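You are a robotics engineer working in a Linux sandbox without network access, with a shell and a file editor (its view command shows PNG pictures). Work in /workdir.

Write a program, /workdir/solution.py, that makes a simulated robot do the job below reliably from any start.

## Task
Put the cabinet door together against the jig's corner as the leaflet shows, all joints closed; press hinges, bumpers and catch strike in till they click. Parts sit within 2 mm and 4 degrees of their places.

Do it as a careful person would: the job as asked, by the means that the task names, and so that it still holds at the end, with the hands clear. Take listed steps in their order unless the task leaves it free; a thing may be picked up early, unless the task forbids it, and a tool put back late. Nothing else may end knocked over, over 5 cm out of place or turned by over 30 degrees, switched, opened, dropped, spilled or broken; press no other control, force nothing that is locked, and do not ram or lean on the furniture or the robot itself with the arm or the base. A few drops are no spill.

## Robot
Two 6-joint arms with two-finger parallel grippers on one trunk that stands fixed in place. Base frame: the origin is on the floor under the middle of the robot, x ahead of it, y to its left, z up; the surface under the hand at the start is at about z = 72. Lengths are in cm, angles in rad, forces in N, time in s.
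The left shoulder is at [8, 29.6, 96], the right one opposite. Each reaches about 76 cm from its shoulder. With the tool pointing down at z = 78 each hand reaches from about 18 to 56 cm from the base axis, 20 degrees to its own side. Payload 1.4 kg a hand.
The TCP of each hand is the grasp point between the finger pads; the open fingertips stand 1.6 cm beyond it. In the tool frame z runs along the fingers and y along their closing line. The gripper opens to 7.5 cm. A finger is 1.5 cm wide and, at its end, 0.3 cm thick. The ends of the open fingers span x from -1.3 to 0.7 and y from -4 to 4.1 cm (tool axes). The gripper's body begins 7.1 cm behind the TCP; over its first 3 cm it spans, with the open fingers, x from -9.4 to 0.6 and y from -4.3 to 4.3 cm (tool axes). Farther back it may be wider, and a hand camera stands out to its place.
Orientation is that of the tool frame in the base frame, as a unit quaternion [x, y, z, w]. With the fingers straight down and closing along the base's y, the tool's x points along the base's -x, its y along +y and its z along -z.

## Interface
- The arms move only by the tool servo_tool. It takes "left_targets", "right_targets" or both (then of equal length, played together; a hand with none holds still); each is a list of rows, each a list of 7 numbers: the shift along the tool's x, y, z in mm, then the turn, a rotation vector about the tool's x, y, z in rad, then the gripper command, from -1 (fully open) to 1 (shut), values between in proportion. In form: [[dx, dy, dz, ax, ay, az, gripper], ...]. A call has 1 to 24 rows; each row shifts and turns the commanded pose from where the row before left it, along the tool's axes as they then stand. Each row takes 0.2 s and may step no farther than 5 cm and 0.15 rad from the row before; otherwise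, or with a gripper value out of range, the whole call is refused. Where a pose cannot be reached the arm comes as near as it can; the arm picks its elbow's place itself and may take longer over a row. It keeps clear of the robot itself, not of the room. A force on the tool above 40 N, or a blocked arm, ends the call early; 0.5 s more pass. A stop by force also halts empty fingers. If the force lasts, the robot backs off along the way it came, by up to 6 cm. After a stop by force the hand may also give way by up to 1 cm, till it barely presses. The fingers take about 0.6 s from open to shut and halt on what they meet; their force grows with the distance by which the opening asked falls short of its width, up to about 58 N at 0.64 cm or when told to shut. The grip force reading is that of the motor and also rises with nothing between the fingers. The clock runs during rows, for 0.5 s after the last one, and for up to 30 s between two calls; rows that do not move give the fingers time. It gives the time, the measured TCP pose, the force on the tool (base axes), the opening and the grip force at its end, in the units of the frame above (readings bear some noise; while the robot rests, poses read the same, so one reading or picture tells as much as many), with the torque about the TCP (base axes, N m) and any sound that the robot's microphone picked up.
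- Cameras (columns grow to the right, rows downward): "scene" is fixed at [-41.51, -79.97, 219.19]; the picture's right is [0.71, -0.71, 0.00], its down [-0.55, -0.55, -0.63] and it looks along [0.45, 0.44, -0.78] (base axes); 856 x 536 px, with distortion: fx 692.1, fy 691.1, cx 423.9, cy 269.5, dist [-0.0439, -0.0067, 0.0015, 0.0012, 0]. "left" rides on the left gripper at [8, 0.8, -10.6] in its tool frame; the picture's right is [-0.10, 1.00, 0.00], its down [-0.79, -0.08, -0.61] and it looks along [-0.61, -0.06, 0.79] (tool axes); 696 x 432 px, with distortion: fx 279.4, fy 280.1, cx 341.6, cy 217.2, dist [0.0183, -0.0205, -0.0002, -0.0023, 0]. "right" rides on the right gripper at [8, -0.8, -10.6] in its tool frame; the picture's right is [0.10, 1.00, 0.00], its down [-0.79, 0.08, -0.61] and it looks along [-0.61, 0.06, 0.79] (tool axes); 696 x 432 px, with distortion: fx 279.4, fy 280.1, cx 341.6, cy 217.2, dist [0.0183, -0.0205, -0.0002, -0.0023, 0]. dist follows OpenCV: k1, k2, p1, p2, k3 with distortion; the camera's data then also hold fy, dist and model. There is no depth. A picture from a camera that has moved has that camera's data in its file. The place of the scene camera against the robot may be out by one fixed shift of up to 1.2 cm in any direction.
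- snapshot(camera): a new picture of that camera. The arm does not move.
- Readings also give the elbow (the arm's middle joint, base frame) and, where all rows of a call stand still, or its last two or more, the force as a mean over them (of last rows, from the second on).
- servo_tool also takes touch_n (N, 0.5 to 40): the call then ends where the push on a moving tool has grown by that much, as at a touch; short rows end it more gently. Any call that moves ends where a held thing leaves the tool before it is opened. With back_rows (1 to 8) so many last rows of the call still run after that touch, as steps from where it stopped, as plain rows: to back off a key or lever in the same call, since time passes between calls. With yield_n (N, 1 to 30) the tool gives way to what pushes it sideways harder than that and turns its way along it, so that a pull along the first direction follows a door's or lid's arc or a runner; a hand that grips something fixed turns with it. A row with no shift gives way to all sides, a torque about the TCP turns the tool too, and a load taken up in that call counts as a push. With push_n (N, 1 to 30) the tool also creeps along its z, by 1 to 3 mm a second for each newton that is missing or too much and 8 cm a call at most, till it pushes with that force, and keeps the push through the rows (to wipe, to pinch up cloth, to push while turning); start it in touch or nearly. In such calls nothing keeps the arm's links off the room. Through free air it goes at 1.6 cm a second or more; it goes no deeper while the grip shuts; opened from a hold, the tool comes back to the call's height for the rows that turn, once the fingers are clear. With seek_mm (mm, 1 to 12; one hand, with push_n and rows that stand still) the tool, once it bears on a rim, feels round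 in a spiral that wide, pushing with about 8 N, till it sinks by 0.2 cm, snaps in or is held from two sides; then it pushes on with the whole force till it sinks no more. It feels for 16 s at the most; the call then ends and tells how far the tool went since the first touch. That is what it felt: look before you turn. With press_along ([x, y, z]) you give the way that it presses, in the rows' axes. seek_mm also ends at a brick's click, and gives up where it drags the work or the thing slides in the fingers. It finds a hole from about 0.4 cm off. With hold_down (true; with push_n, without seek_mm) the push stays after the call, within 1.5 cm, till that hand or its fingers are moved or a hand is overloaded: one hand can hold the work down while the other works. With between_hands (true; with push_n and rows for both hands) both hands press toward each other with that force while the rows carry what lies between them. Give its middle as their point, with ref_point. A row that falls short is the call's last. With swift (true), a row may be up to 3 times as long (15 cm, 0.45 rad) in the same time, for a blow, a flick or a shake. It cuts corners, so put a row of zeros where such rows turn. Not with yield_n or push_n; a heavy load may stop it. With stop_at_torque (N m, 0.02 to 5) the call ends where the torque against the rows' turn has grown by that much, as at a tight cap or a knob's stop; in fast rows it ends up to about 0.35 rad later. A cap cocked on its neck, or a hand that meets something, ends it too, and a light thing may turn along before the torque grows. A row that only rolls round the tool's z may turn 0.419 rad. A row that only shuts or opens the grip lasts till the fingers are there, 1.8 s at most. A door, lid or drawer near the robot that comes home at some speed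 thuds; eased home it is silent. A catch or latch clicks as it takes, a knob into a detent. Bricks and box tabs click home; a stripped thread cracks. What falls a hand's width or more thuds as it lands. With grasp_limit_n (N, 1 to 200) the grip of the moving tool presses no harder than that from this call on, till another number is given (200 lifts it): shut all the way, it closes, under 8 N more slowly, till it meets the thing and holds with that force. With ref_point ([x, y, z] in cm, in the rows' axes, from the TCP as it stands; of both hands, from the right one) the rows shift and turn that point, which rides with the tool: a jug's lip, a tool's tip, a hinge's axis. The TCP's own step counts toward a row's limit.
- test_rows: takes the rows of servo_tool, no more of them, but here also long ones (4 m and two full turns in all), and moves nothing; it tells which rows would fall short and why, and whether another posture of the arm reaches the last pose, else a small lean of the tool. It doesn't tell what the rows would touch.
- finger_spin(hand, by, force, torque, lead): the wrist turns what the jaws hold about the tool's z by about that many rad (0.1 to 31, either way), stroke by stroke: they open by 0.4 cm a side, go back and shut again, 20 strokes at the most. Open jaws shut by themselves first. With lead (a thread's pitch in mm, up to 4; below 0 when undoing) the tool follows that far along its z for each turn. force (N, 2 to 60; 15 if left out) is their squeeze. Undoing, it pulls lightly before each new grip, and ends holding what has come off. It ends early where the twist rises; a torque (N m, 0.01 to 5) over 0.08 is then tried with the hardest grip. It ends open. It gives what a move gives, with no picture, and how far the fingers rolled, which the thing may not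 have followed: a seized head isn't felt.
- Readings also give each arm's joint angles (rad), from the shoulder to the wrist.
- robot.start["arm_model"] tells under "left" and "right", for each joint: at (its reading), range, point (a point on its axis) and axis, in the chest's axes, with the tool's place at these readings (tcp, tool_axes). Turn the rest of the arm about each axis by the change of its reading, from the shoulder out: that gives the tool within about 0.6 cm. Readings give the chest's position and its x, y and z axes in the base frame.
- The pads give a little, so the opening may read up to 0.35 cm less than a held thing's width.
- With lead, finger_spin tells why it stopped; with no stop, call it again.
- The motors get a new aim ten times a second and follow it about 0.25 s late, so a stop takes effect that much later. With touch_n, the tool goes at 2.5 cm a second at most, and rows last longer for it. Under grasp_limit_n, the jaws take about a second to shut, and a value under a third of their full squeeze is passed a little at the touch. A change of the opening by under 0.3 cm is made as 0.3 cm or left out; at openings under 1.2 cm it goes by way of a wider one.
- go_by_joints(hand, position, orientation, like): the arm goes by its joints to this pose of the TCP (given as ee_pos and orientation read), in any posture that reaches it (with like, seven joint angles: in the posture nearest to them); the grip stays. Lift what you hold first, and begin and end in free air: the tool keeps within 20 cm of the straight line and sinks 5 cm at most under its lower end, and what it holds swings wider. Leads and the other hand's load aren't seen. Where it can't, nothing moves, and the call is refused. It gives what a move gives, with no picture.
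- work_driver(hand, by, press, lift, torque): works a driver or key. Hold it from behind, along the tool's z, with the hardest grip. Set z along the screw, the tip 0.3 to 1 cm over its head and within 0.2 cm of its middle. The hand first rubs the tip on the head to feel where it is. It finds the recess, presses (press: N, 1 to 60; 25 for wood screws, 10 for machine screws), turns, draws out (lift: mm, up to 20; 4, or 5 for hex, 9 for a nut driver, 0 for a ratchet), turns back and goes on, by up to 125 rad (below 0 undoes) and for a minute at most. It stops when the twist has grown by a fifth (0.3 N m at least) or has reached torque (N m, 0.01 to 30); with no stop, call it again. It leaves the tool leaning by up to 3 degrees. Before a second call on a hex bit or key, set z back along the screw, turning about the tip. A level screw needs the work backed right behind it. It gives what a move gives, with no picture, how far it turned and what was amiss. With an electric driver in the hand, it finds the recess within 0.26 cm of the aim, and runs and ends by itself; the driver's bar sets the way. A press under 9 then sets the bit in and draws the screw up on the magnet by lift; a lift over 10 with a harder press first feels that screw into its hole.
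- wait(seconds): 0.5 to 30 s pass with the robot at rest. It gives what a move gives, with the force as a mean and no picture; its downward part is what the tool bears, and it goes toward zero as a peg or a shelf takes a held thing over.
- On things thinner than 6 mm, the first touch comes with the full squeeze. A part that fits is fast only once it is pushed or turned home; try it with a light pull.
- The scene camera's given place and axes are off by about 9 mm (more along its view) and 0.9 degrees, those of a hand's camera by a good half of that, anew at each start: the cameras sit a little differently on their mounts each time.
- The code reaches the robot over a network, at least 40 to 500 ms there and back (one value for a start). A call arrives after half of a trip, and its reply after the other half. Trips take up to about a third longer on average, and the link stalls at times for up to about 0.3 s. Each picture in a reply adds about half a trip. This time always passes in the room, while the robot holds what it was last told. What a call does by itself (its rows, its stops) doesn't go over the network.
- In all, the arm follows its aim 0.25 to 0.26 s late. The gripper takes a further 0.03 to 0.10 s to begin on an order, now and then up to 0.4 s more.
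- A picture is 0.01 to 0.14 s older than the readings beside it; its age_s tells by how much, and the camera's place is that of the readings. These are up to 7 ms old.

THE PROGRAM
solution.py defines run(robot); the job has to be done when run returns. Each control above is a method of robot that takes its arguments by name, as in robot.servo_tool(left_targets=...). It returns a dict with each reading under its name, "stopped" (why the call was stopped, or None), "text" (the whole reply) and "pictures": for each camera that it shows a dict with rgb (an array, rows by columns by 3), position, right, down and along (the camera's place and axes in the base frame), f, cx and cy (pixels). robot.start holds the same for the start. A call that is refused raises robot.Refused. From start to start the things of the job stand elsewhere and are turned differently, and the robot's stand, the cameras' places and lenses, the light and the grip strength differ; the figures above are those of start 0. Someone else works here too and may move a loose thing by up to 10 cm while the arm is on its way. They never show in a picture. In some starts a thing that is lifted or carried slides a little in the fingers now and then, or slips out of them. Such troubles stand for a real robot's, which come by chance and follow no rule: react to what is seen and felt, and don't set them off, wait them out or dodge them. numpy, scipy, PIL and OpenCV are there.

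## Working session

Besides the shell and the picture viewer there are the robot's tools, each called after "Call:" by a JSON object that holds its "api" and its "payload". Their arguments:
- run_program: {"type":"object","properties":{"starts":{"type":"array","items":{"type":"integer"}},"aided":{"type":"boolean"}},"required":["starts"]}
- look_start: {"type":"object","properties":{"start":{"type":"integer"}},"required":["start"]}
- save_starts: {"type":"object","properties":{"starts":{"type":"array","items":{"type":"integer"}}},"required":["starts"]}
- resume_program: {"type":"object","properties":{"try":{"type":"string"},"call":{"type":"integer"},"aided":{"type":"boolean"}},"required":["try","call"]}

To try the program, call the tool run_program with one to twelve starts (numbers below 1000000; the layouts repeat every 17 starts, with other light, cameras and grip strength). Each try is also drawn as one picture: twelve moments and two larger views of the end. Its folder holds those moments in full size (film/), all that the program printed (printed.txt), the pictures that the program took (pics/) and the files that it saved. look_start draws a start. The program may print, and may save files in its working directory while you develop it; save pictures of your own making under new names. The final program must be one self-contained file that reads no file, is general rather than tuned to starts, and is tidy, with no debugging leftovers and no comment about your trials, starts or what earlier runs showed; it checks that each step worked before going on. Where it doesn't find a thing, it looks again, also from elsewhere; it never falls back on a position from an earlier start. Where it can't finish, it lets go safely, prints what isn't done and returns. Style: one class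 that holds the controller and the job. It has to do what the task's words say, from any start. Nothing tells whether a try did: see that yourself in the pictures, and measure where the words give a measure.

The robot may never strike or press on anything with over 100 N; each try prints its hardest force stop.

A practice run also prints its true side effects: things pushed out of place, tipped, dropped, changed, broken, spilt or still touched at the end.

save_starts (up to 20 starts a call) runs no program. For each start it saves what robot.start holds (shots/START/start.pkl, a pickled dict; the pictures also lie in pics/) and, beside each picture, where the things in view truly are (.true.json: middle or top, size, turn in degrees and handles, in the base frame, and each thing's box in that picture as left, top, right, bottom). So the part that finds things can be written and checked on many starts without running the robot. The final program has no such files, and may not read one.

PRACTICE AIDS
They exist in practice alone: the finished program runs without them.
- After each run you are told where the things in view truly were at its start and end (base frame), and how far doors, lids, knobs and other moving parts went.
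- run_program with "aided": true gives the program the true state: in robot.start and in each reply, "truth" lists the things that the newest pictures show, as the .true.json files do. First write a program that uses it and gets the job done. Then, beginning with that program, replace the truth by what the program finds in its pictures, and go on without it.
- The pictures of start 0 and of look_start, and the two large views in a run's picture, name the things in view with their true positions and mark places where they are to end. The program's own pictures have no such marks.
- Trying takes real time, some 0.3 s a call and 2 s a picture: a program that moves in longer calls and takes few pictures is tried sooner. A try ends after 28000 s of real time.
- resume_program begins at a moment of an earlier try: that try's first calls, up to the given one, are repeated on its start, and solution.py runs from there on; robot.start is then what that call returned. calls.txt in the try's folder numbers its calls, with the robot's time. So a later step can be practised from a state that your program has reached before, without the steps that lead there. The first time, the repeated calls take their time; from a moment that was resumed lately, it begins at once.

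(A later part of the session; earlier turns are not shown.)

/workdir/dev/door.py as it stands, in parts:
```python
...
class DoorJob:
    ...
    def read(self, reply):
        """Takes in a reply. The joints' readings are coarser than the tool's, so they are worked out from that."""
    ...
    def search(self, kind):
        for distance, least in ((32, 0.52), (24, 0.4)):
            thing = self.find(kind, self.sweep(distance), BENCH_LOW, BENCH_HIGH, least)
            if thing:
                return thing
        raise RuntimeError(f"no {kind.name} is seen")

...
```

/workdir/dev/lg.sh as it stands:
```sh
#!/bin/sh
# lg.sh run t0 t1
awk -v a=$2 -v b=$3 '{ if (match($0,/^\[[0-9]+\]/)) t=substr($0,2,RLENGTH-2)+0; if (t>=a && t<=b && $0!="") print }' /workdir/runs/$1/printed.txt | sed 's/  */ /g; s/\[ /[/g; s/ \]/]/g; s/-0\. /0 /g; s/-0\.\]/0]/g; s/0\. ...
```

View /workdir/v/a1.png

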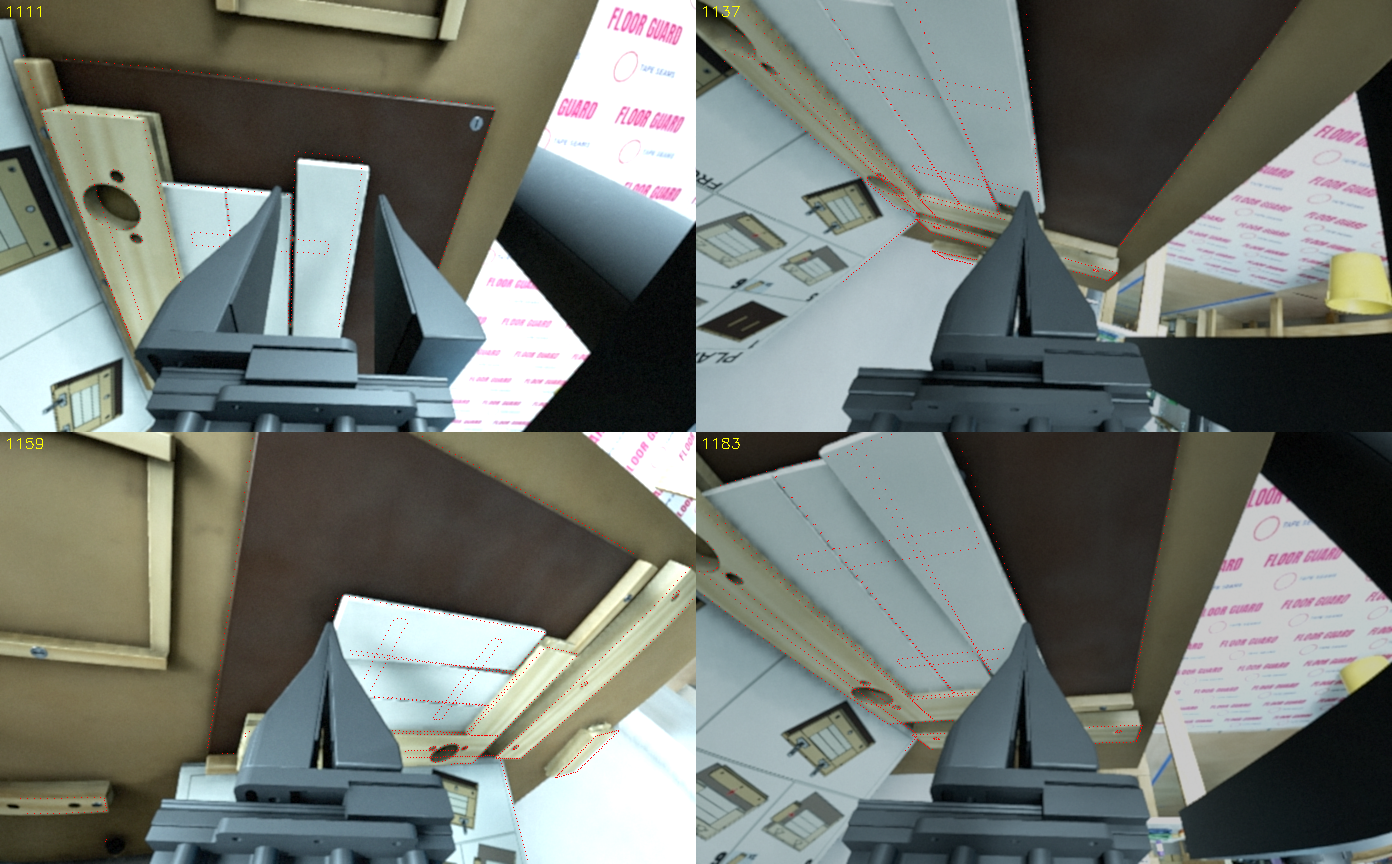

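View /workdir/v/a2.png

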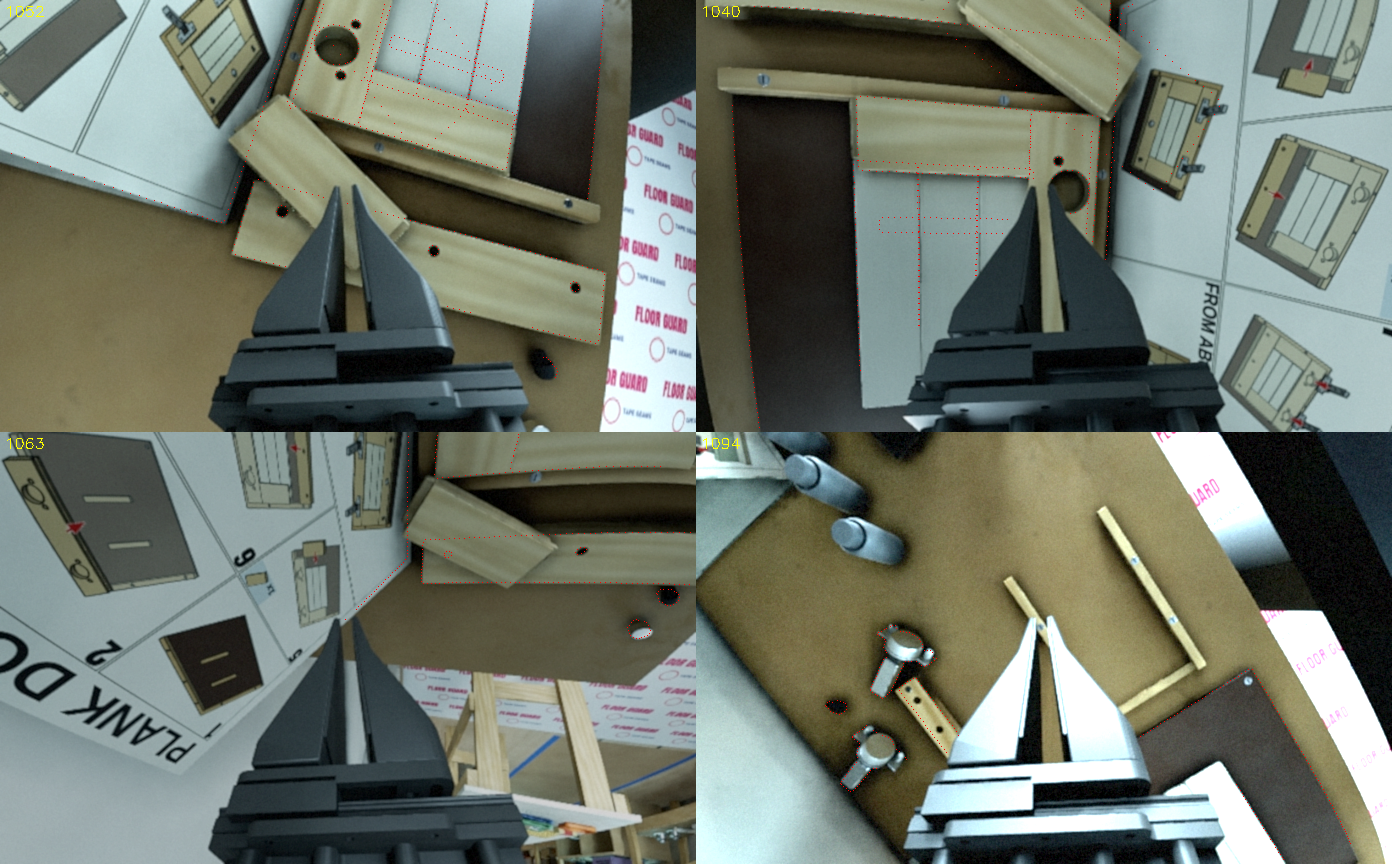

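```bash
cd /workdir/dev; sh lg.sh 047_start143 1690 2100 150; sh lg.sh 047_start141 1630 1720 150
```

```text
[1690] put [-0.02 -0.03 -0.04 -0.01 0 0]
[1695] plan bumper l 20.7 = 3.8+2.1+14.8+0.0 GOAL [-21.3 -2.5 2.3] 1.0 z [0.53 0.3 -0.79] [-0.2 -0.77 -0.61] cam 0.6 -0.8 w 1.4 1.1 
[1715] fit bumper 0.83 0.8 [-0.44 0.12 0 0 0 0.05] [-14.58 -14.07 1.92]
[1729] ground 0.363585974977098
[1730] fit bumper 0.6 0.52 [0.02 -0.05 -0.02 0 0 -0.04] [-14.56 -14.12 2.27]
[1739] closed 1.18 [0.02 -0.04 0.14 0 0 0]
[1743] fit bumper 0.71 0.48 [0.01 0 0.01 0.01 -0.02 0] [-14.48 -14.17 6.28]
[1743] in hand 1.18 [1.39 0 1.17]
 [1749.7] TEXT stopped in row 2 (left hand): the held thing left the tool; the commanded pose is now the measured one
[1750] STOPPED stopped in row 2 (left hand): the held thing left the tool; the commanded pose is now the measured one
 [1750.7] TEXT heard: thud, thud
[1751] FAILED RuntimeError('the bumper has slipped out')
[1752] STOPPED None
[1767] again bumper 0.0 [-21.14 -2.3 5.36]
[1767] find bumper 0.11 [-23.78 -0.31 2.01] [-0.08 -1. 0.]
[1767] find bumper 0.1 [-24.72 -1.38 0.78] [-0.22 -0.98 0.]
[1767] find bumper 0.09 [-24.92 -3.49 0.71] [-0.01 1. 0.]
[1767] find bumper 0.01 [-16.7 -5.74 2.6] [0.19 0.98 0.]
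[1810] restless 0.1300000000000042
[1811] find bumper 0.7 [2.46 -19.05 0.71] [0.2 -0.98 0.]
[1811] find bumper 0.7 [2.49 -23.47 0.75] [0.06 -1. 0.]
[1811] find bumper 0.31 [2.31 -28.87 0.1] [-0.19 0.98 0.]
[1811] find bumper 0.21 [2.32 -7.69 0.11] [-0.12 0.99 0.]
[1811] loosen [59.57 59.61 59.66 59.75 59.84 60.1] [[-1.4, -0.6], [-1.1, -1.1], [-1.5, 0.0], [-0.6, -1.4], [-1.4, 0.6], [-1.1, -2.8]]
[1811] fingertips 1 [0.19 0.31 -0.93] 9.4
[1823] fit bumper 0.26 0.31 [-0.26 -0.03 0 0 0 -0.18] [2.2 -19.08 0.71]
[1833] dragged [-1.39 -0.57 0.] [0.07 0.17 0.43 0.03 -0.06 0.01]
[1835] dragged [-1.39 -0.57 0.] [-0.08 -0.04 0.35 0.02 -0.05 0.01]
[1837] dragged [-1.39 -0.57 0.] [-0.12 0.1 0.45 0.03 -0.06 0.01]
[1866] again bumper 0.18 [2.67 -18.89 0.78]
[1866] find bumper 0.29 [2.09 -11.06 0.89] [0.16 -0.99 0.]
[1866] find bumper 0.26 [2.33 -10.78 0.77] [-0.28 0.96 0.]
[1866] find bumper 0.26 [2.19 -14.29 0.9] [-0.2 0.98 0.]
[1866] find bumper 0.24 [2.59 -21.6 1.15] [-0.92 -0.4 0.]
[1911] find bumper 0.5 [2.39 -19.32 0.71] [0.4 0.91 0.]
[1939] close 0.31 [2.15 -15.09 0.75] [0.08 -1. 0.]
[1939] find bumper 0.48 [2.88 -22.3 0.75] [-0.77 0.64 0.]
[1966] close 0.18 [2.8 -22.11 1.08] [-0.9 -0.44 0.]
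[1966] find bumper 0.45 [2.62 -15.67 0.19] [-0.25 -0.97 0.]
[1992] close 0.27 [2.11 -14.54 0.97] [0.15 0.99 0.]
[1992] find bumper 0 [-2.1 -68.25 0.13] [-0.7 -0.72 0.]
[2036] find bumper 0.59 [2.12 -24.5 1.71] [0.11 0.99 0.]
[2053] close 0.2 [2.85 -22.04 1.91] [0.14 -0.99 0.]
[2053] find bumper 0.55 [2.64 -9.84 0.61] [0.37 -0.93 0.]
[2071] close 0.28 [2.2 -6.54 0.16] [0.1 1. 0.]
[2071] find bumper 0.52 [3.02 -20.84 0.96] [-0.89 0.46 0.]
[2084] restless 0.1118033988749898
[2085] close 0.19 [2.93 -21.61 1.67] [-0.25 0.97 0.]
[2085] find bumper 0.37 [1.96 -64.06 0.1] [-0.99 0.12 0.]
[2098] close 0 [-0.73 -62.54 0.19] [-0.95 -0.31 0.]
[2098] FAILED RuntimeError('no bumper is seen')
[1635] ground 0.004938226947068358
[1636] fit bumper 0.75 0.52 [-0.06 -0.01 -0.01 0 0 -0.08] [-11.74 -21.25 1.92]
[1644] closed 1.27 [0.01 -0.04 0.08 0 0.01 0.]
[1647] fit bumper 0.71 0.71 [0 0 0.01 0 0 0.] [-11.63 -21.39 5.97]
[1647] in hand 1.27 [0.93 0 1.58]
 [1652.3] TEXT stopped in row 19 (left hand): the held thing left the tool; the commanded pose is now the measured one
[1652] STOPPED stopped in row 19 (left hand): the held thing left the tool; the commanded pose is now the measured one
[1653] FAILED RuntimeError('the bumper has slipped out')
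[1654] STOPPED None
[1672] again bumper 0.0 [-17.58 -7.86 5.97]
[1672] find bumper 1.06 [-8.67 -8.63 1.9] [-0.59 -0.81 0.]
[1672] find bumper 0.06 [-7.79 0.8 2.29] [0 0 -1.]
[1672] find bumper 0.02 [-23.67 -2.68 0.71] [0.04 1. 0.]
[1672] find bumper 0.01 [-23.64 3.98 0.13] [0 -1. 0.]
[1672] plan bumper l 35.0 = 1.4+0.2+1.2+32.2 stage [-11.5 -11.7 1.9] 0.0 z [0.15 0.21 -0.97] [0 -0.26 -0.97] cam 0.3 0.3 w 1.4 1.9 
[1690] fit bumper 0.83 0.47 [0.06 -0.16 0 0 0 -0.13] [-8.61 -8.79 1.92]
[1703] ground -0.11234232169170699
[1704] fit bumper 0.68 0.53 [-0.07 -0.01 -0.03 0 0 0.09] [-8.68 -8.8 1.78]
[1709] closed 1.27 [0.13 0.06 0.06 0 0 0]
[1712] fit bumper 0.64 0.23 [0.01 -0.01 0 0 0 0] [-8.55 -8.86 5.74]
[1712] in hand 1.27 [1.43 0.02 0.25]
```

```bash
cd /workdir/dev; cat src/30_find.py
```

```text
# ---------------------------------------------------------------- finding parts

CELL, MAP_LOW, MAP_HIGH = 0.125, np.array([-40, -90]), np.array([30, 50])


def under(relief, points):
    """What a map of the bench holds under these points."""
    cells = np.clip(np.round((points[..., :2] - MAP_LOW) / CELL).astype(int), 0, np.array(relief.shape[:2]) - 1)
    return relief[cells[..., 0], cells[..., 1]]


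def overhead(views, colour, points):
    """The likeness to a material at these points, as a mean over the views; the nearer ones count more."""
    total, weights = np.zeros((2, *points.shape[:-1]), np.float32)
    for view in views:
        spots, seen = project(view, points)
        weight = 1 / ((points[seen] - np.float32(view.pose[:3, 3])) ** 2).sum(1)
        total[seen] += weight * likeness(sample(view.tones, spots[seen]), colour)
        weights[seen] += weight
    return total / (weights + 1e-5)


def footprint(image, low, cell, pieces, value=1):
    """Fills in the plan of convex pieces on a map that begins at low."""
    for piece in pieces:
        outline = cv2.convexHull(np.round((piece[:, 1::-1] - low[::-1]) / cell * 16).astype(np.int32))
        cv2.fillConvexPoly(image, outline, value, shift=4)
    return image


def placed(kind, frame):
    return [apply(frame, piece) for piece in kind.pieces]


def standing_out(likely, plan):
    """For each place of the plan on the map, how much likelier its inside is than a band round it."""
    band = cv2.dilate(plan, np.ones((3, 3)), iterations=4) - plan
    return cv2.matchTemplate(likely, plan / plan.sum() - band / band.sum(), cv2.TM_CCORR)


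def lying(kind, count):
    """The ways that a part can lie with its middle over the origin, at so many headings."""
    frames = []
    for rest in kind.rests:
        upright_and_round = len(kind.turns) > 2 and abs(rest[2, 2]) > 0.9
        centred = pose(-apply(rest, [kind.middle])[0] * (X + Y)) @ rest
        frames += list(turned(Z, np.linspace(0, 360, 1 if upright_and_round else count, False)) @ centred)
    return np.array(frames)


def proposals(kind, views, low, high, ground, count):
    """Rough poses on the ground, the best first, at which the kind's plan stands out from its surroundings."""
    radius = length(kind.points - kind.middle).max()
    cell = np.clip(radius / 25, 0.15, 0.3)
    size = int(radius / cell) + 8
    points = plane(low - size * cell, high + size * cell, cell, 0)
    points[..., 2] = under(ground, points)
    height = 2 * kind.half[2] if kind.rims is not None else min(np.ptp(kind.points[:, 0]) / 2, 1.3)
    likely = overhead(views, kind.colour, points + np.float32(height * Z))
    likely[points[..., 2] > 3.5] = 0
    points = points[size:-size, size:-size]
    frames = lying(kind, int(8 * radius) + 4)
    best, which = np.full(points.shape[:2], -1.0), np.zeros(points.shape[:2], int)
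    for index, frame in enumerate(frames):
        pieces = placed(kind, frame)[:1 if kind.rims is not None else None]
        plan = footprint(np.zeros((2 * size + 1,) * 2, np.float32), np.full(2, -size * cell), cell, pieces)
        score = standing_out(likely, plan)
        which[score > best] = index
        best = np.maximum(best, score)
    found = []
    for _ in range(count):
        at = np.unravel_index(best.argmax(), best.shape)
        found.append(pose(points[at]) @ frames[which[at]])
        best[length(points - points[at]) < max(2, np.ptp(kind.points[:, :2], axis=0).min())] = -1
    return found


def best_views(views, kind, frame, count=4):
    """The views that show the most of a part, and the largest."""
    def worth(view):
        return project(view, apply(frame, kind.points))[1].mean() ** 2 / length(view.pose[:3, 3] - frame[:3, 3])

    return sorted(views, key=worth, reverse=True)[:count]


def in_front(piece):
    """The part of a convex piece, given in a camera's frame, that lies before the camera."""
    near, far = piece[piece[:, 2] <= 2, None], piece[piece[:, 2] > 2]
    return np.concatenate([far, *near + (far - near) * (2 - near[..., 2:]) / (far - near)[..., 2:]])


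def masked(view, pieces):
    """The view with these convex pieces left out of what it shows clearly."""
    back = inv(view.pose)
    local = [in_front(piece) for piece in (apply(back, piece) for piece in pieces) if piece[:, 2].max() > 2]
    return SimpleNamespace(**{**vars(view), "clear": paint(view.clear.copy(), view, local, 0, margin=2)})


def zoomed(view, spot, cell, size):
    """The part of a view round a spot, so many pixels either way, at about so many cm a pixel."""
    scale = length(view.pose[:3, 3] - spot) / view.lens[0, 0] / cell
    corner = size - scale * pixels(view, apply(inv(view.pose), [spot]))[0]
    warp = np.array([[scale, 0, corner[0]], [0, scale, corner[1]], [0, 0, 1]])
    tones, clear = (cv2.warpAffine(image, warp[:2], (2 * size + 1,) * 2) for image in (view.tones, view.clear))
    return SimpleNamespace(pose=view.pose, lens=warp @ view.lens, distortion=view.distortion, tones=tones, clear=clear)


def overlaps(kind, frames, shifts, views):
    """For each pose and each shift of it, from 0 to 1: how nearly the outline covers a patch of its material and no more."""
    spot = apply(frames[0], [kind.middle])[0]
    cell = max(0.09, length(kind.points - kind.middle).max() / 22)
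    size, spare = 40, int(1.5 * length(shifts).max() / cell) + 2
    total, weights = np.zeros((2, len(frames), len(shifts)))
    for view in views:
        patch = zoomed(view, spot, cell, size + spare)
        clear = patch.clear.astype(np.float32)
        likely = likeness(patch.tones, kind.colour) * clear
        at = pixels(patch, apply(inv(view.pose), spot + shifts)) - size
        for i, frame in enumerate(frames):
            inside = paint(np.zeros_like(clear), patch, placed(kind, inv(view.pose) @ frame), 1)[spare:-spare, spare:-spare]
            band = cv2.dilate(inside, np.ones((3, 3)), iterations=5) - inside
            hit, stray, seen = (cv2.matchTemplate(image, part, cv2.TM_CCORR) / (inside.sum() + 1)
                                for image, part in ((likely, inside), (likely, band), (clear, inside)))
            ratio = hit / (stray + 0.8 * seen + 0.2)
            total[i] += sample(seen * (ratio + cv2.dilate(ratio, np.ones((3, 3)))) / 2, at)
            weights[i] += sample(seen, at)
    return np.maximum(total, 0) / np.maximum(weights, 0.5)


def likely_poses(kind, views, guess, reach):
    """The four poses near a guess in which a piece of hardware best matches the pictures, then the best of its other rests."""
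    middle = apply(guess, [kind.middle])[0]
    spot = np.r_[middle[:2], apply(guess, kind.points)[:, 2].min()]
    frames, steps = pose(spot) @ lying(kind, 30 if kind is HINGE else 16), np.linspace(-reach, reach, 25)
    shifts = grid(steps, steps, [0])
    scores = overlaps(kind, frames, shifts, best_views(views, kind, guess, 3))
    order = np.argsort(-scores.max(1))
    ranks = np.union1d(range(4), np.unique(frames[order, 2, 2].round(2), return_index=True)[1])
    return [pose(shifts[scores[i].argmax()]) @ frames[i] for i in order[ranks]]


def marks_seen(kind, frame, views):
    """From -1 to 1, how much darker a board's marks look than their mirror images across its long axis."""
    if not len(kind.marks):
        return 0
    spots, contrasts = apply(frame, [kind.marks, kind.marks * (2 * (kind.lengthwise + Z) - 1)]), [0]
    for view in views:
        pixel, seen = project(view, spots)
        dark, light = sample(view.tones, pixel)[..., 0] + 1.0
        contrasts += list(((light - dark) / (light + dark))[seen.all(0)])
    return np.mean(np.clip(4 * np.array(contrasts), -1, 1))


def head_seen(frame, views):
    """From 0 to 1, how well the shading of the strike's head suits this pose: its top is even, unlike its side or its peg."""
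    peg_up, spreads = frame[2, 2] < -0.5, []
    face = lathe([(radius, 0 if peg_up else 1) for radius in (0.1, 0.3, 0.5)], sides=12)
    plane_terms = face * (X + Y) + Z
    for view in views:
        spots, seen = project(view, apply(frame, face))
        if seen.all() and unit(view.pose[:3, 3] - frame[:3, 3]) @ frame[:3, 2] * (-1 if peg_up else 1) > 0.45:
            light = sample(view.tones, spots)[:, 0] + 10.0
            spreads.append((light - plane_terms @ linalg.lstsq(plane_terms, light)[0]).std() / light.mean())
    return np.interp(np.mean(spreads or 0), [0.035, 0.11], [0, 1] if peg_up else [1, 0])


def find_jig(views):
    """The jig's pose in the frame of the views, by its dark plate."""
    best, middle = (-1, None), pose([13.25, 15.25, 0])
    for level in (71.8, 72.6, 73.4):
        points = plane([5, -45], [80, 60], 0.3, level)
        likely = np.pad(overhead(views, PLATE, points), 80)
        for frame in turned(Z, np.arange(-30, 31, 2)) @ middle:
            plan, low = np.zeros((161, 161), np.float32), np.full(2, -24)
            footprint(plan, low, 0.3, [apply(frame, box((-26.5, 0), (-30.5, 0), (0, 0)))])
            score = standing_out(likely, footprint(plan, low, 0.3, apply(frame, STRIPS), 0))
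            if score.max() > best[0]:
                best = score.max(), pose(points.reshape(-1, 3)[score.argmax()]) @ frame
    return best_fit(JIG, pose(grid(*[[-0.4, 0.4]] * 3)) @ best[1], views, loose(1, 0.6, 0, 2), 0.8)


def find_wall(views):
    """The x at which the bench ends."""
    points = plane([5, -62], [40, 30], 0.25, BENCH)
    return points[(np.percentile(overhead(views, TABLE, points), 85, axis=1) > 0.5).sum(), 0, 0]


def wall_pieces(wall):
    return [grid([wall], [y, y + 10], [BENCH, 10, 30]) for y in range(-120, 70, 10)]


def clutter(views, things, wall):
    """A height map of whatever dark or metal stands on the bench: what no two pictures see past."""
    points = plane(MAP_LOW, MAP_HIGH, 2 * CELL, BENCH)
    inside = (points[..., 0] > -28) & (points[..., 0] < wall - 0.8) & (points[..., 1] < 30)
    white = [piece for thing in things if thing.kind.colour == WHITE for piece in placed(thing.kind, thing.pose)]
    verdicts = []
    for view in views:
        solid = np.maximum(likeness(view.tones, METAL), likeness(view.tones, RUBBER)) > 0.4
        verdicts.append(np.where(solid, masked(view, white + wall_pieces(wall)).clear, 2 * view.clear))
    heights = np.full(inside.shape, BENCH, np.float32)
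    for level in np.arange(0.2, 12, 0.5):
        column = np.float32(points[inside] * [1, 1, 0] + level * Z)
        votes = np.array([sample(verdict, project(view, column)[0], cv2.INTER_NEAREST) * project(view, column)[1]
                          for view, verdict in zip(views, verdicts)])
        solid, free = (votes == 1).sum(0), (votes == 2).sum(0)
        inside[inside] = (solid >= 2) & (free < np.maximum(2, solid / 3))
        heights[inside] = level + 0.5
    # Low specks, and blobs that lie mostly on known things, are screws, glare or those things themselves.
    known = footprint(np.zeros(inside.shape, np.uint8), MAP_LOW, 2 * CELL,
                      [piece for thing in things for piece in placed(thing.kind, thing.pose)])
    blobs, count = ndimage.label(ndimage.binary_dilation(heights > BENCH, iterations=2))
    labels = np.arange(count + 1)
    false = (ndimage.mean(cv2.dilate(known, np.ones((13, 13))), blobs, labels) > 0.5) | (ndimage.maximum(heights, blobs, labels) < 2)
    heights[false[blobs] | ndimage.binary_dilation(known, iterations=3)] = BENCH
    # What is tall near the wall leans on it, as the leaflets do.
    heights[np.logical_or.accumulate((heights > 12) & (points[..., 0] > wall - 17))] = 30
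    heights[points[..., 0] > wall] = 60
    return heights.repeat(2, 0).repeat(2, 1)


def tilted(frame):
    return frame[2, 2] < np.cos(0.04)


def resting(kind, frame, ground):
    """The pose in which a level board, let down from above this pose, comes to lie on what a height map shows."""
    spots = grid(*(np.linspace(0.2 - half, half - 0.2, int(5 * half)) for half in kind.half[:2]), [1])
    slope_x, slope_y, level = optimize.linprog(Z, -spots, -under(ground, apply(frame, spots)), bounds=(None, None)).x
    return pose((level + kind.half[2] - frame[2, 3]) * Z) @ frame @ pose(turn=np.arctan([slope_y, -slope_x, 0]))


def freedom_of(kind, frame):
    """How a part's pose may differ from the way that it was taken to lie."""
    if kind.rims is None:
        return loose(0.6, 0.3, 5, 10) if kind is HINGE else loose(0.5, 0.1, 0, 15)
    return loose(0.6, 0.4, 8, 3) if kind is PLANK or tilted(frame) else loose(0.6, 0, 0, 4)


def viewing_distance(kind):
    return 18 + length(kind.points).max() / 2


def fitted(kind, guess, views, plain, freedom, reach):
    """The pose fitted from a guess, its score (about 1 for the real thing, below 0.5 for none) and the share of its edges seen.

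    The plain views are the same ones without what looks like the part's material but is something else.
    """
    count = 3 if kind.rims is None else 6
    frame, share = fit_edges(kind, guess, best_views(views, kind, guess, count), freedom, reach)
    if kind.rims is not None:
        return frame, share, share
    cover = overlaps(kind, [frame], np.zeros((1, 3)), best_views(plain, kind, guess, count)).item()
    return frame, 1.45 * share ** 0.3 * cover ** 1.5, share


def judged(kind, guess, views, plain):
    """As fitted, but it also counts whether a board's marks are there and whether hardware lies as it mostly does."""
    frame, score, _ = fitted(kind, guess, views, plain, freedom_of(kind, guess), 0.5 if kind.rims is None else 0.8)
    if len(kind.marks):
        score *= 0.55 + 0.55 * marks_seen(kind, frame, best_views(views, kind, frame, 6))
    elif kind.rims is None and abs(frame[2, 2] - kind.rests[int(kind is HINGE), 2, 2]) > 0.3:
        score *= 0.86
    if kind is STRIKE:
        score *= 0.62 + 0.38 * head_seen(frame, best_views(views, kind, frame, 3))
    return frame, score * (1.15 if kind is BUMPER else 1)


def exposed(thing, relief):
    """The thing's kind without those rims that lie against or under something else, and those pieces that are in a hole."""
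    kind = SimpleNamespace(**vars(thing.kind))
    if kind.rims is not None:
        points = apply(thing.pose, kind.rims[:, 0])
        kind.rims = kind.rims[points[:, 2] > under(relief, points)[:, 2] + 0.1]
    elif thing.home:
        kind.pieces = [piece for piece in kind.pieces if piece[:, 2].max() > 0]
    return kind
```

View /workdir/runs/047_start143/film.png

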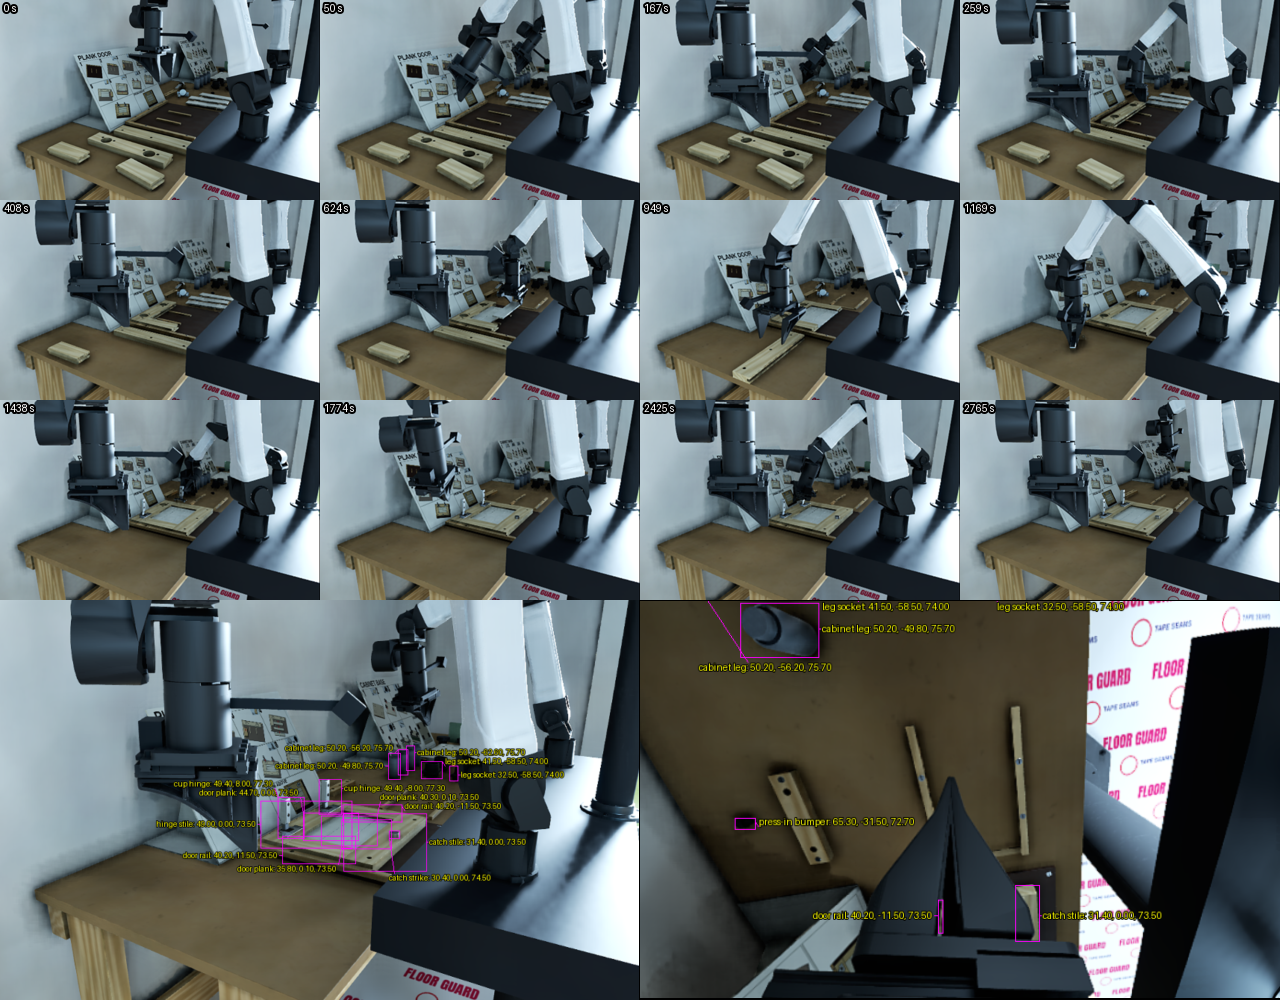

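```bash
cd /workdir/dev; python3 - <<'E'
import glob,re
rows=[]
for f in sorted(glob.glob('/workdir/runs/04[3-7]_*/printed.txt')):
    L=open(f).read().split('\n'); kind=None; cur=None; g=None
    for l in L:
        m=re.search(r'plan (\w+(?: \w+)?) [lr] ',l)
        if m: kind=m.group(1); cam=re.search(r'z (\[.*?\])',l).group(1); g=None
        m=re.search(r' ground (\S+)',l)
        if m: g=round(float(m.group(1)),2)
        m=re.search(r'\[(\d+)\]  closed (\S+) \[(.*?)\]',l)
        if m: cur=[f.split('/')[-2],int(m.group(1)),kind,float(m.group(2)),m.group(3).split()[2],g,cam,'']; rows.append(cur)
        m=re.search(r'\[(\d+)\] FAILED .*(slipped|missed)',l)
        if m and cur: cur[-1]+=m.group(2)+'@%d'%(int(m.group(1))-cur[1])
from collections import Counter
print(Counter(r[2] for r in rows))
for r in rows:
    if 'slip' in r[-1]: print(r)
print(sorted((r[3],r[-1][:4]) for r in rows if r[2]=='bumper'))
print([ (r[3],r[5]) for r in rows if r[2]=='bumper' and r[5] is not None and r[5]>.2])
E
```

```text
Counter({'hinge': 100, 'bumper': 72, 'plank': 67, 'rail': 53, 'catch strike': 39, 'hinge stile': 23, 'catch stile': 20})
['045_start125', 1141, 'catch stile', 5.42, '0.03', None, '[ 0.13  0.01 -0.99]', 'slipped@5']
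['045_start129', 488, 'plank', 4.32, '-0.02', None, '[ 0.11  0.08 -0.99]', 'slipped@7']
['045_start134', 689, 'plank', 4.32, '-0.13', None, '[ 0.49  0.   -0.87]', 'slipped@8']
['045_start139', 2060, 'catch strike', 1.54, '0.01', None, '[ 0.7   0.07 -0.71]', 'slipped@135']
['047_start141', 1644, 'bumper', 1.27, '0.08', 0.0, '[-0.   -0.71 -0.71]', 'slipped@9']
['047_start143', 1739, 'bumper', 1.18, '0.14', 0.36, '[ 0.53  0.3  -0.79]', 'slipped@12']
['047_start147', 1019, 'rail', 4.92, '0.1', None, '[-0.13  0.22 -0.97]', 'slipped@9']
['047_start149', 191, 'hinge stile', 5.47, '-0.01', None, '[ 0.  0. -1.]', 'slipped@11']
[(0.0, 'miss'), (0.0, 'miss'), (1.16, ''), (1.18, ''), (1.18, 'slip'), (1.22, ''), (1.23, ''), (1.24, ''), (1.24, ''), (1.24, ''), (1.24, ''), (1.24, ''), (1.24, ''), (1.24, ''), (1.24, ''), (1.24, ''), (1.24, ''), (1.24, ''), (1.25, ''), (1.25, ''), (1.25, ''), (1.25, ''), (1.25, ''), (1.25, ''), (1.25, ''), (1.25, ''), (1.25, ''), (1.25, ''), (1.26, ''), (1.26, ''), (1.26, ''), (1.26, ''), (1.26, ''), (1.26, ''), (1.26, ''), (1.26, ''), (1.26, ''), (1.26, ''), (1.26, ''), (1.26, ''), (1.26, ''), (1.26, ''), (1.26, ''), (1.26, ''), (1.26, ''), (1.26, ''), (1.26, ''), (1.26, ''), (1.26, ''), (1.26, ''), (1.27, ''), (1.27, ''), (1.27, ''), (1.27, 'slip'), (1.28, ''), (1.28, ''), (1.28, ''), (1.28, ''), (1.29, ''), (1.3, ''), (1.3, ''), (1.3, ''), (1.3, ''), (1.32, ''), (1.32, ''), (1.35, ''), (1.36, ''), (1.41, ''), (1.48, ''), (1.88, ''), (1.91, ''), (2.0, '')]
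[(1.25, 0.43), (1.24, 0.31), (1.26, 0.35), (1.26, 0.26), (1.26, 0.23), (1.18, 0.25), (1.25, 0.24), (1.24, 0.37), (1.24, 0.36), (1.24, 0.3), (1.25, 0.37), (1.25, 0.27), (1.18, 0.36), (1.24, 0.34)]
```

```bash
cd /workdir/dev; grep -n "CHECKPOINT h\|CHECKPOINT b7" ../runs/047_start145/printed.txt; sh lg.sh 047_start145 1850 2330 130 | grep -v "STOPPED\|TEXT stopped"
```

```text
299:CHECKPOINT b7 call 686 t 1201.2
338:CHECKPOINT h1 call 761 t 1351.3
375:CHECKPOINT h2 call 853 t 1524.5
403:CHECKPOINT h3 call 908 t 1629.3
480:CHECKPOINT h4 call 1077 t 1906.7
520:CHECKPOINT h5 call 1184 t 2096.1
[1854] press 6 [-0.42 -0.01 -0.14] [-0.5, 0.3, 5.2]
[1856] press 12 [-0.4 0 -0.18] [-0.4, -0.1, 10.4]
[1857] press 18 [-0.41 -0.02 -0.23] [1.2, 0.1, 13.3]
[1859] press 24 [-0.52 -0.04 -0.28] [1.1, 0.5, 19.4]
[1860] press 30 [-0.72 -0.04 -0.4] [2.0, -0.1, 22.8]
 [1861.5] TEXT left hand out of reach, approached as far as the arm can: row 1 (row 1: the arm would meet the robot's body; short 
[1862] jab [-0.5 -0.08 -0.15] [-0.3, 0.0, 2.7]
[1874] press 6 [-0.31 -0.02 -0.12] [-0.7, -0.3, 5.5]
[1876] press 12 [-0.29 0.01 -0.15] [-0.4, -0.7, 10.6]
[1878] press 18 [-0.33 -0.04 -0.17] [1.2, 0.2, 14.3]
[1879] press 24 [-0.4 0.02 -0.25] [1.1, -1.0, 19.8]
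[1881] press 30 [-0.63 0.01 -0.33] [1.7, 0.1, 22.5]
 [1881.7] TEXT left hand out of reach, approached as far as the arm can: row 1 (row 1: the arm would meet the robot's body; short 
[1883] jab [-0.42 -0.1 -0.13] [-1.4, 0.6, 6.1]
[1894] press 6 [-0.4 -0.03 -0.16] [-1.1, -0.9, 6.6]
[1895] press 12 [-0.33 -0.03 -0.19] [0.0, 0.2, 9.7]
[1897] press 18 [-0.41 0 -0.23] [0.9, 0.4, 12.3]
[1898] press 24 [-0.42 0.04 -0.29] [1.7, -0.1, 18.4]
[1900] press 30 [-0.61 0.06 -0.38] [1.0, -0.8, 21.7]
 [1900.8] TEXT left hand out of reach, approached as far as the arm can: row 1 (row 1: the arm would meet the robot's body; short 
[1902] jab [-0.4 -0.01 -0.18] [-3.2, -0.6, 8.2]
CHECKPOINT h4 call 1077 t 1906.7
 cpu 119 rss 330
[1907] plan bumper r 47.7 = 15.0+1.1+2.8+28.8 stage [-6.5 -43.9 0.1] 0.0 z [0.53 0.47 -0.71] [0 0.71 -0.71] cam -0.7 -0.7 w 1.4 0.
[1928] fit bumper 0.86 0.77 [-0.17 -0.18 0 0 0 -0.01] [16.1 -44.45 0.1]
[1941] ground -0.06668603609920543
[1943] fit bumper 0.69 0.6 [0.03 0.08 -0.01 0 0 -0.07] [16.13 -44.37 0.03]
[1952] closed 1.48 [-0.04 -0.01 -0.12 0 0 0.]
[1956] fit bumper 0.77 0.61 [0.02 0.01 0.14 0 0 0.] [16.05 -44.38 3.88]
[1956] in hand 1.48 [0.77 0 -0.48]
[1963] fit bumper 0.66 0.47 [-0.01 0.01 0.04 0 0 0.] [-6.49 -43.97 3.11]
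[1963] in hand 1.47 [0.73 0.01 -0.49]
[1968] put [0.44 0.07 0.11 0 -0.02 0]
[1984] again bumper 0.96 [-6.08 -43.59 0.07]
[1984] plan bumper r 21.4 = 4.2+2.1+15.1+0.0 GOAL [-21.6 -25.6 2.3] 1.0 z [0.17 -0.58 -0.79] [-0.2 0.77 -0.61] cam 0.6 -0.8 w 1.4 
[1992] fit bumper 0.76 0.69 [-0.04 -0.09 0 0 0 0.02] [-6.12 -43.68 0.1]
[2004] ground 0.13431251404769262
[2006] fit bumper 0.69 0.59 [0.02 0.06 -0.02 0 0 0.02] [-6.11 -43.62 0.22]
[2018] closed 1.27 [0.08 0.05 0.03 0 0 0]
[2021] fit bumper 0.67 0.57 [0.03 -0.02 0.01 -0.01 0 0.] [-6.15 -43.67 4.15]
[2021] in hand 1.27 [1.29 -0.02 1.15]
[2030] anchor 0.92 [-0.02 -0.01 -0.07 -0.14 0.2 -0.06]
[2030] fit catch stile 0.94 0.94 [0.11 0.4 0 0 0 0.01] [-20.42 -13.66 0.95]
[2034] fit bumper 0.29 0.7 [0 0 -0.01 -0.01 0 0.] [-21.66 -25.59 5.2]
[2034] in hand 1.27 [1.3 -0.02 1.15]
[2046] fit catch stile 0.89 0.89 [0.01 -0.01 -0.08 0 0 0.] [-20.42 -13.86 0.87]
[2046] fit bumper 0.67 0.76 [-0.06 0.25 0 0 0 0.] [-21.24 -23.4 2.77]
[2046] sticks out 0.6534017498627804
[2046] at [1.95 0.34 0.] way [0.26 0.97 0.] turn [1.13 -0.68 -0.09]
[2052] touched 0 [-0.47 0.12 0.03] -0.03
[2057] swept [0.7 -0.38 0.02] -0.02
[2058] fit catch stile 0.91 0.91 [0.04 0.01 -0.06 0 0 0] [-20.39 -13.84 0.89]
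[2058] at [0.69 -0.37 0.01] way [0.26 0.97 0.] turn [0.9 -0.73 -0.02]
[2064] touched 0 [-0.38 0.32 0.] -0.01
[2068] swept [0.13 0.01 -0.62] 0.61
[2073] fingertips 1 [-0.07 0.25 -0.97] 4.5
[2080] fit catch stile 0.92 0.92 [-0.01 0.11 -0.1 0 0 0] [-20.43 -13.74 0.85]
[2080] fit bumper 0.4 0.81 [-0.05 -0.01 -0.03 0 0 0.] [-21.48 -25.36 1.87]
[2089] press 6 [-0.05 -0.03 0.26] [0.5, 0.1, 9.0]
 [2090.7] TEXT heard: snap
[2091] press 12 [0.07 -0.07 0.13] [-0.4, 0.3, 14.7]
CHECKPOINT h5 call 1184 t 2096.1
 cpu 132 rss 430
[2096] fingertips 0 [0.13 -0.22 -0.97] 7.1
[2113] fit catch stile 0.82 0.82 [-0.4 0.07 0.4 0 0 0] [-20.83 -13.78 1.35]
[2113] fit bumper 0.6 0.38 [0.09 0.09 -0.03 0 0 0.] [-21.33 -2.26 1.87]
[2127] press 6 [-1.3 0.16 -0.63] [-0.1, 0.0, 0.2]
[2134] press 6 [-1.33 0.26 -0.58] [0.3, 0.1, -0.5]
[2145] press 6 [-1.24 0.19 -0.67] [0.7, -0.5, 0.8]
[2149] fingertips 0 [0.13 -0.22 -0.97] 3.4
[2155] fit catch stile 0.81 0.81 [-0.35 0.09 0.38 0 0 0] [-20.78 -13.76 1.33]
[2155] fit bumper 0.6 0.34 [0.12 0 -0.01 0 0 0.] [-21.3 -2.35 1.89]
[2164] press 6 [-1.35 0.23 -0.63] [-0.1, 0.4, 0.3]
[2170] press 6 [-1.58 0.2 -0.76] [0.5, 0.3, 0.5]
[2182] press 6 [-1.37 0.16 -0.62] [0.5, 0.6, 0.0]
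[2185] fingertips 0 [0.17 0 -0.98] 2.3
[2194] fit hinge stile 0.95 0.95 [0.05 0.06 -0.05 0 0 0.] [-2.7 -13.94 0.9]
[2194] fit hinge 0.82 0.89 [-0.02 0.02 0.03 0 0 0.] [-2.27 -5.98 1.93]
[2208] press 6 [0.02 0.09 0.07] [3.1, -0.7, 4.7]
[2209] press 12 [0.06 0.08 -0.05] [2.5, 0.0, 10.8]
[2211] press 17 [0.04 0.08 -0.09] [4.8, -0.3, 17.0]
[2212] press 23 [-0.08 0.09 -0.29] [1.4, -0.1, 23.1]
[2214] press 29 [-0.07 0.07 -0.33] [2.7, 0.3, 27.7]
[2216] jab [-0.06 0.08 0.13] [0.7, 0.3, 1.6]
[2225] press 6 [-0.05 -0.05 0.04] [-1.3, 0.5, 5.9]
[2227] press 12 [-0.01 0.06 -0.06] [0.2, 0.3, 12.6]
[2228] press 17 [-0.01 -0.08 -0.11] [1.1, -0.5, 17.9]
[2230] press 23 [-0.18 0.05 -0.3] [3.8, 0.3, 22.5]
[2231] press 28 [-0.17 -0.06 -0.3] [3.0, 1.6, 26.4]
[2234] jab [-0.12 -0.02 0.18] [-1.1, 0.7, -0.3]
[2244] press 6 [0.03 -0.04 0] [-5.6, 0.6, 8.0]
[2245] press 12 [0.1 -0.03 -0.05] [2.6, -0.2, 13.2]
[2247] press 17 [0.04 -0.12 -0.13] [4.0, -1.3, 18.6]
[2248] press 23 [0.03 -0.03 -0.24] [0.3, 0.6, 23.0]
[2250] press 29 [-0.17 0.02 -0.48] [2.1, 0.4, 27.1]
[2252] jab [-0.01 -0.11 0.14] [5.4, 0.3, 0.6]
[2257] fingertips 0 [0.17 0 -0.98] 1.5
[2264] fit hinge stile 0.95 0.95 [-0.02 0.02 -0.03 0 0 0.] [-2.77 -13.98 0.92]
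[2264] fit hinge 0.79 0.88 [0 0.01 0.01 0 0 0.] [-2.25 -5.99 1.91]
[2271] press 6 [-0.01 0.04 -0.01] [0.1, -0.3, 8.0]
[2272] press 12 [0.02 0.01 -0.07] [2.7, -0.6, 12.7]
[2274] press 17 [0.06 -0.04 -0.16] [3.7, -0.3, 17.7]
[2276] press 23 [0 0.04 -0.25] [2.0, 0.7, 22.7]
[2277] press 29 [-0.14 0.06 -0.33] [1.0, 0.0, 26.2]
[2280] jab [-0.07 0.02 0.14] [-0.3, 0.0, 0.4]
[2286] press 6 [0.06 0.02 0.] [1.0, 1.1, 6.7]
[2287] press 12 [0.1 0.03 -0.07] [3.0, -0.7, 13.7]
[2289] press 17 [0.04 -0.01 -0.12] [2.3, -0.8, 16.7]
[2290] press 23 [-0.12 0 -0.33] [2.4, -0.3, 22.4]
[2292] press 29 [-0.06 0 -0.31] [2.3, 0.3, 26.5]
[2294] jab [-0.09 -0.01 0.12] [-1.9, 0.4, 0.6]
[2306] press 6 [0.05 -0.04 0.03] [-0.4, -0.5, 5.3]
[2307] press 12 [0.09 -0.01 -0.07] [-0.6, -0.5, 12.1]
[2309] press 17 [0.12 -0.08 -0.11] [2.2, -1.0, 16.8]
[2310] press 23 [-0.04 0.04 -0.3] [4.2, -0.7, 21.8]
[2312] press 29 [-0.05 -0.12 -0.34] [5.2, -0.5, 27.7]
[2314] jab [0 -0.14 0.09] [-3.7, 0.5, 0.8]
[2319] fingertips 0 [0.17 0 -0.98] 1.7
[2327] fit hinge stile 0.94 0.94 [-0.05 0 0.03 0 0 0.01] [-2.8 -14. 0.98]
[2327] fit hinge 0.77 0.86 [0.02 0 -0.03 0 0 0.] [-2.23 -22. 1.87]
```

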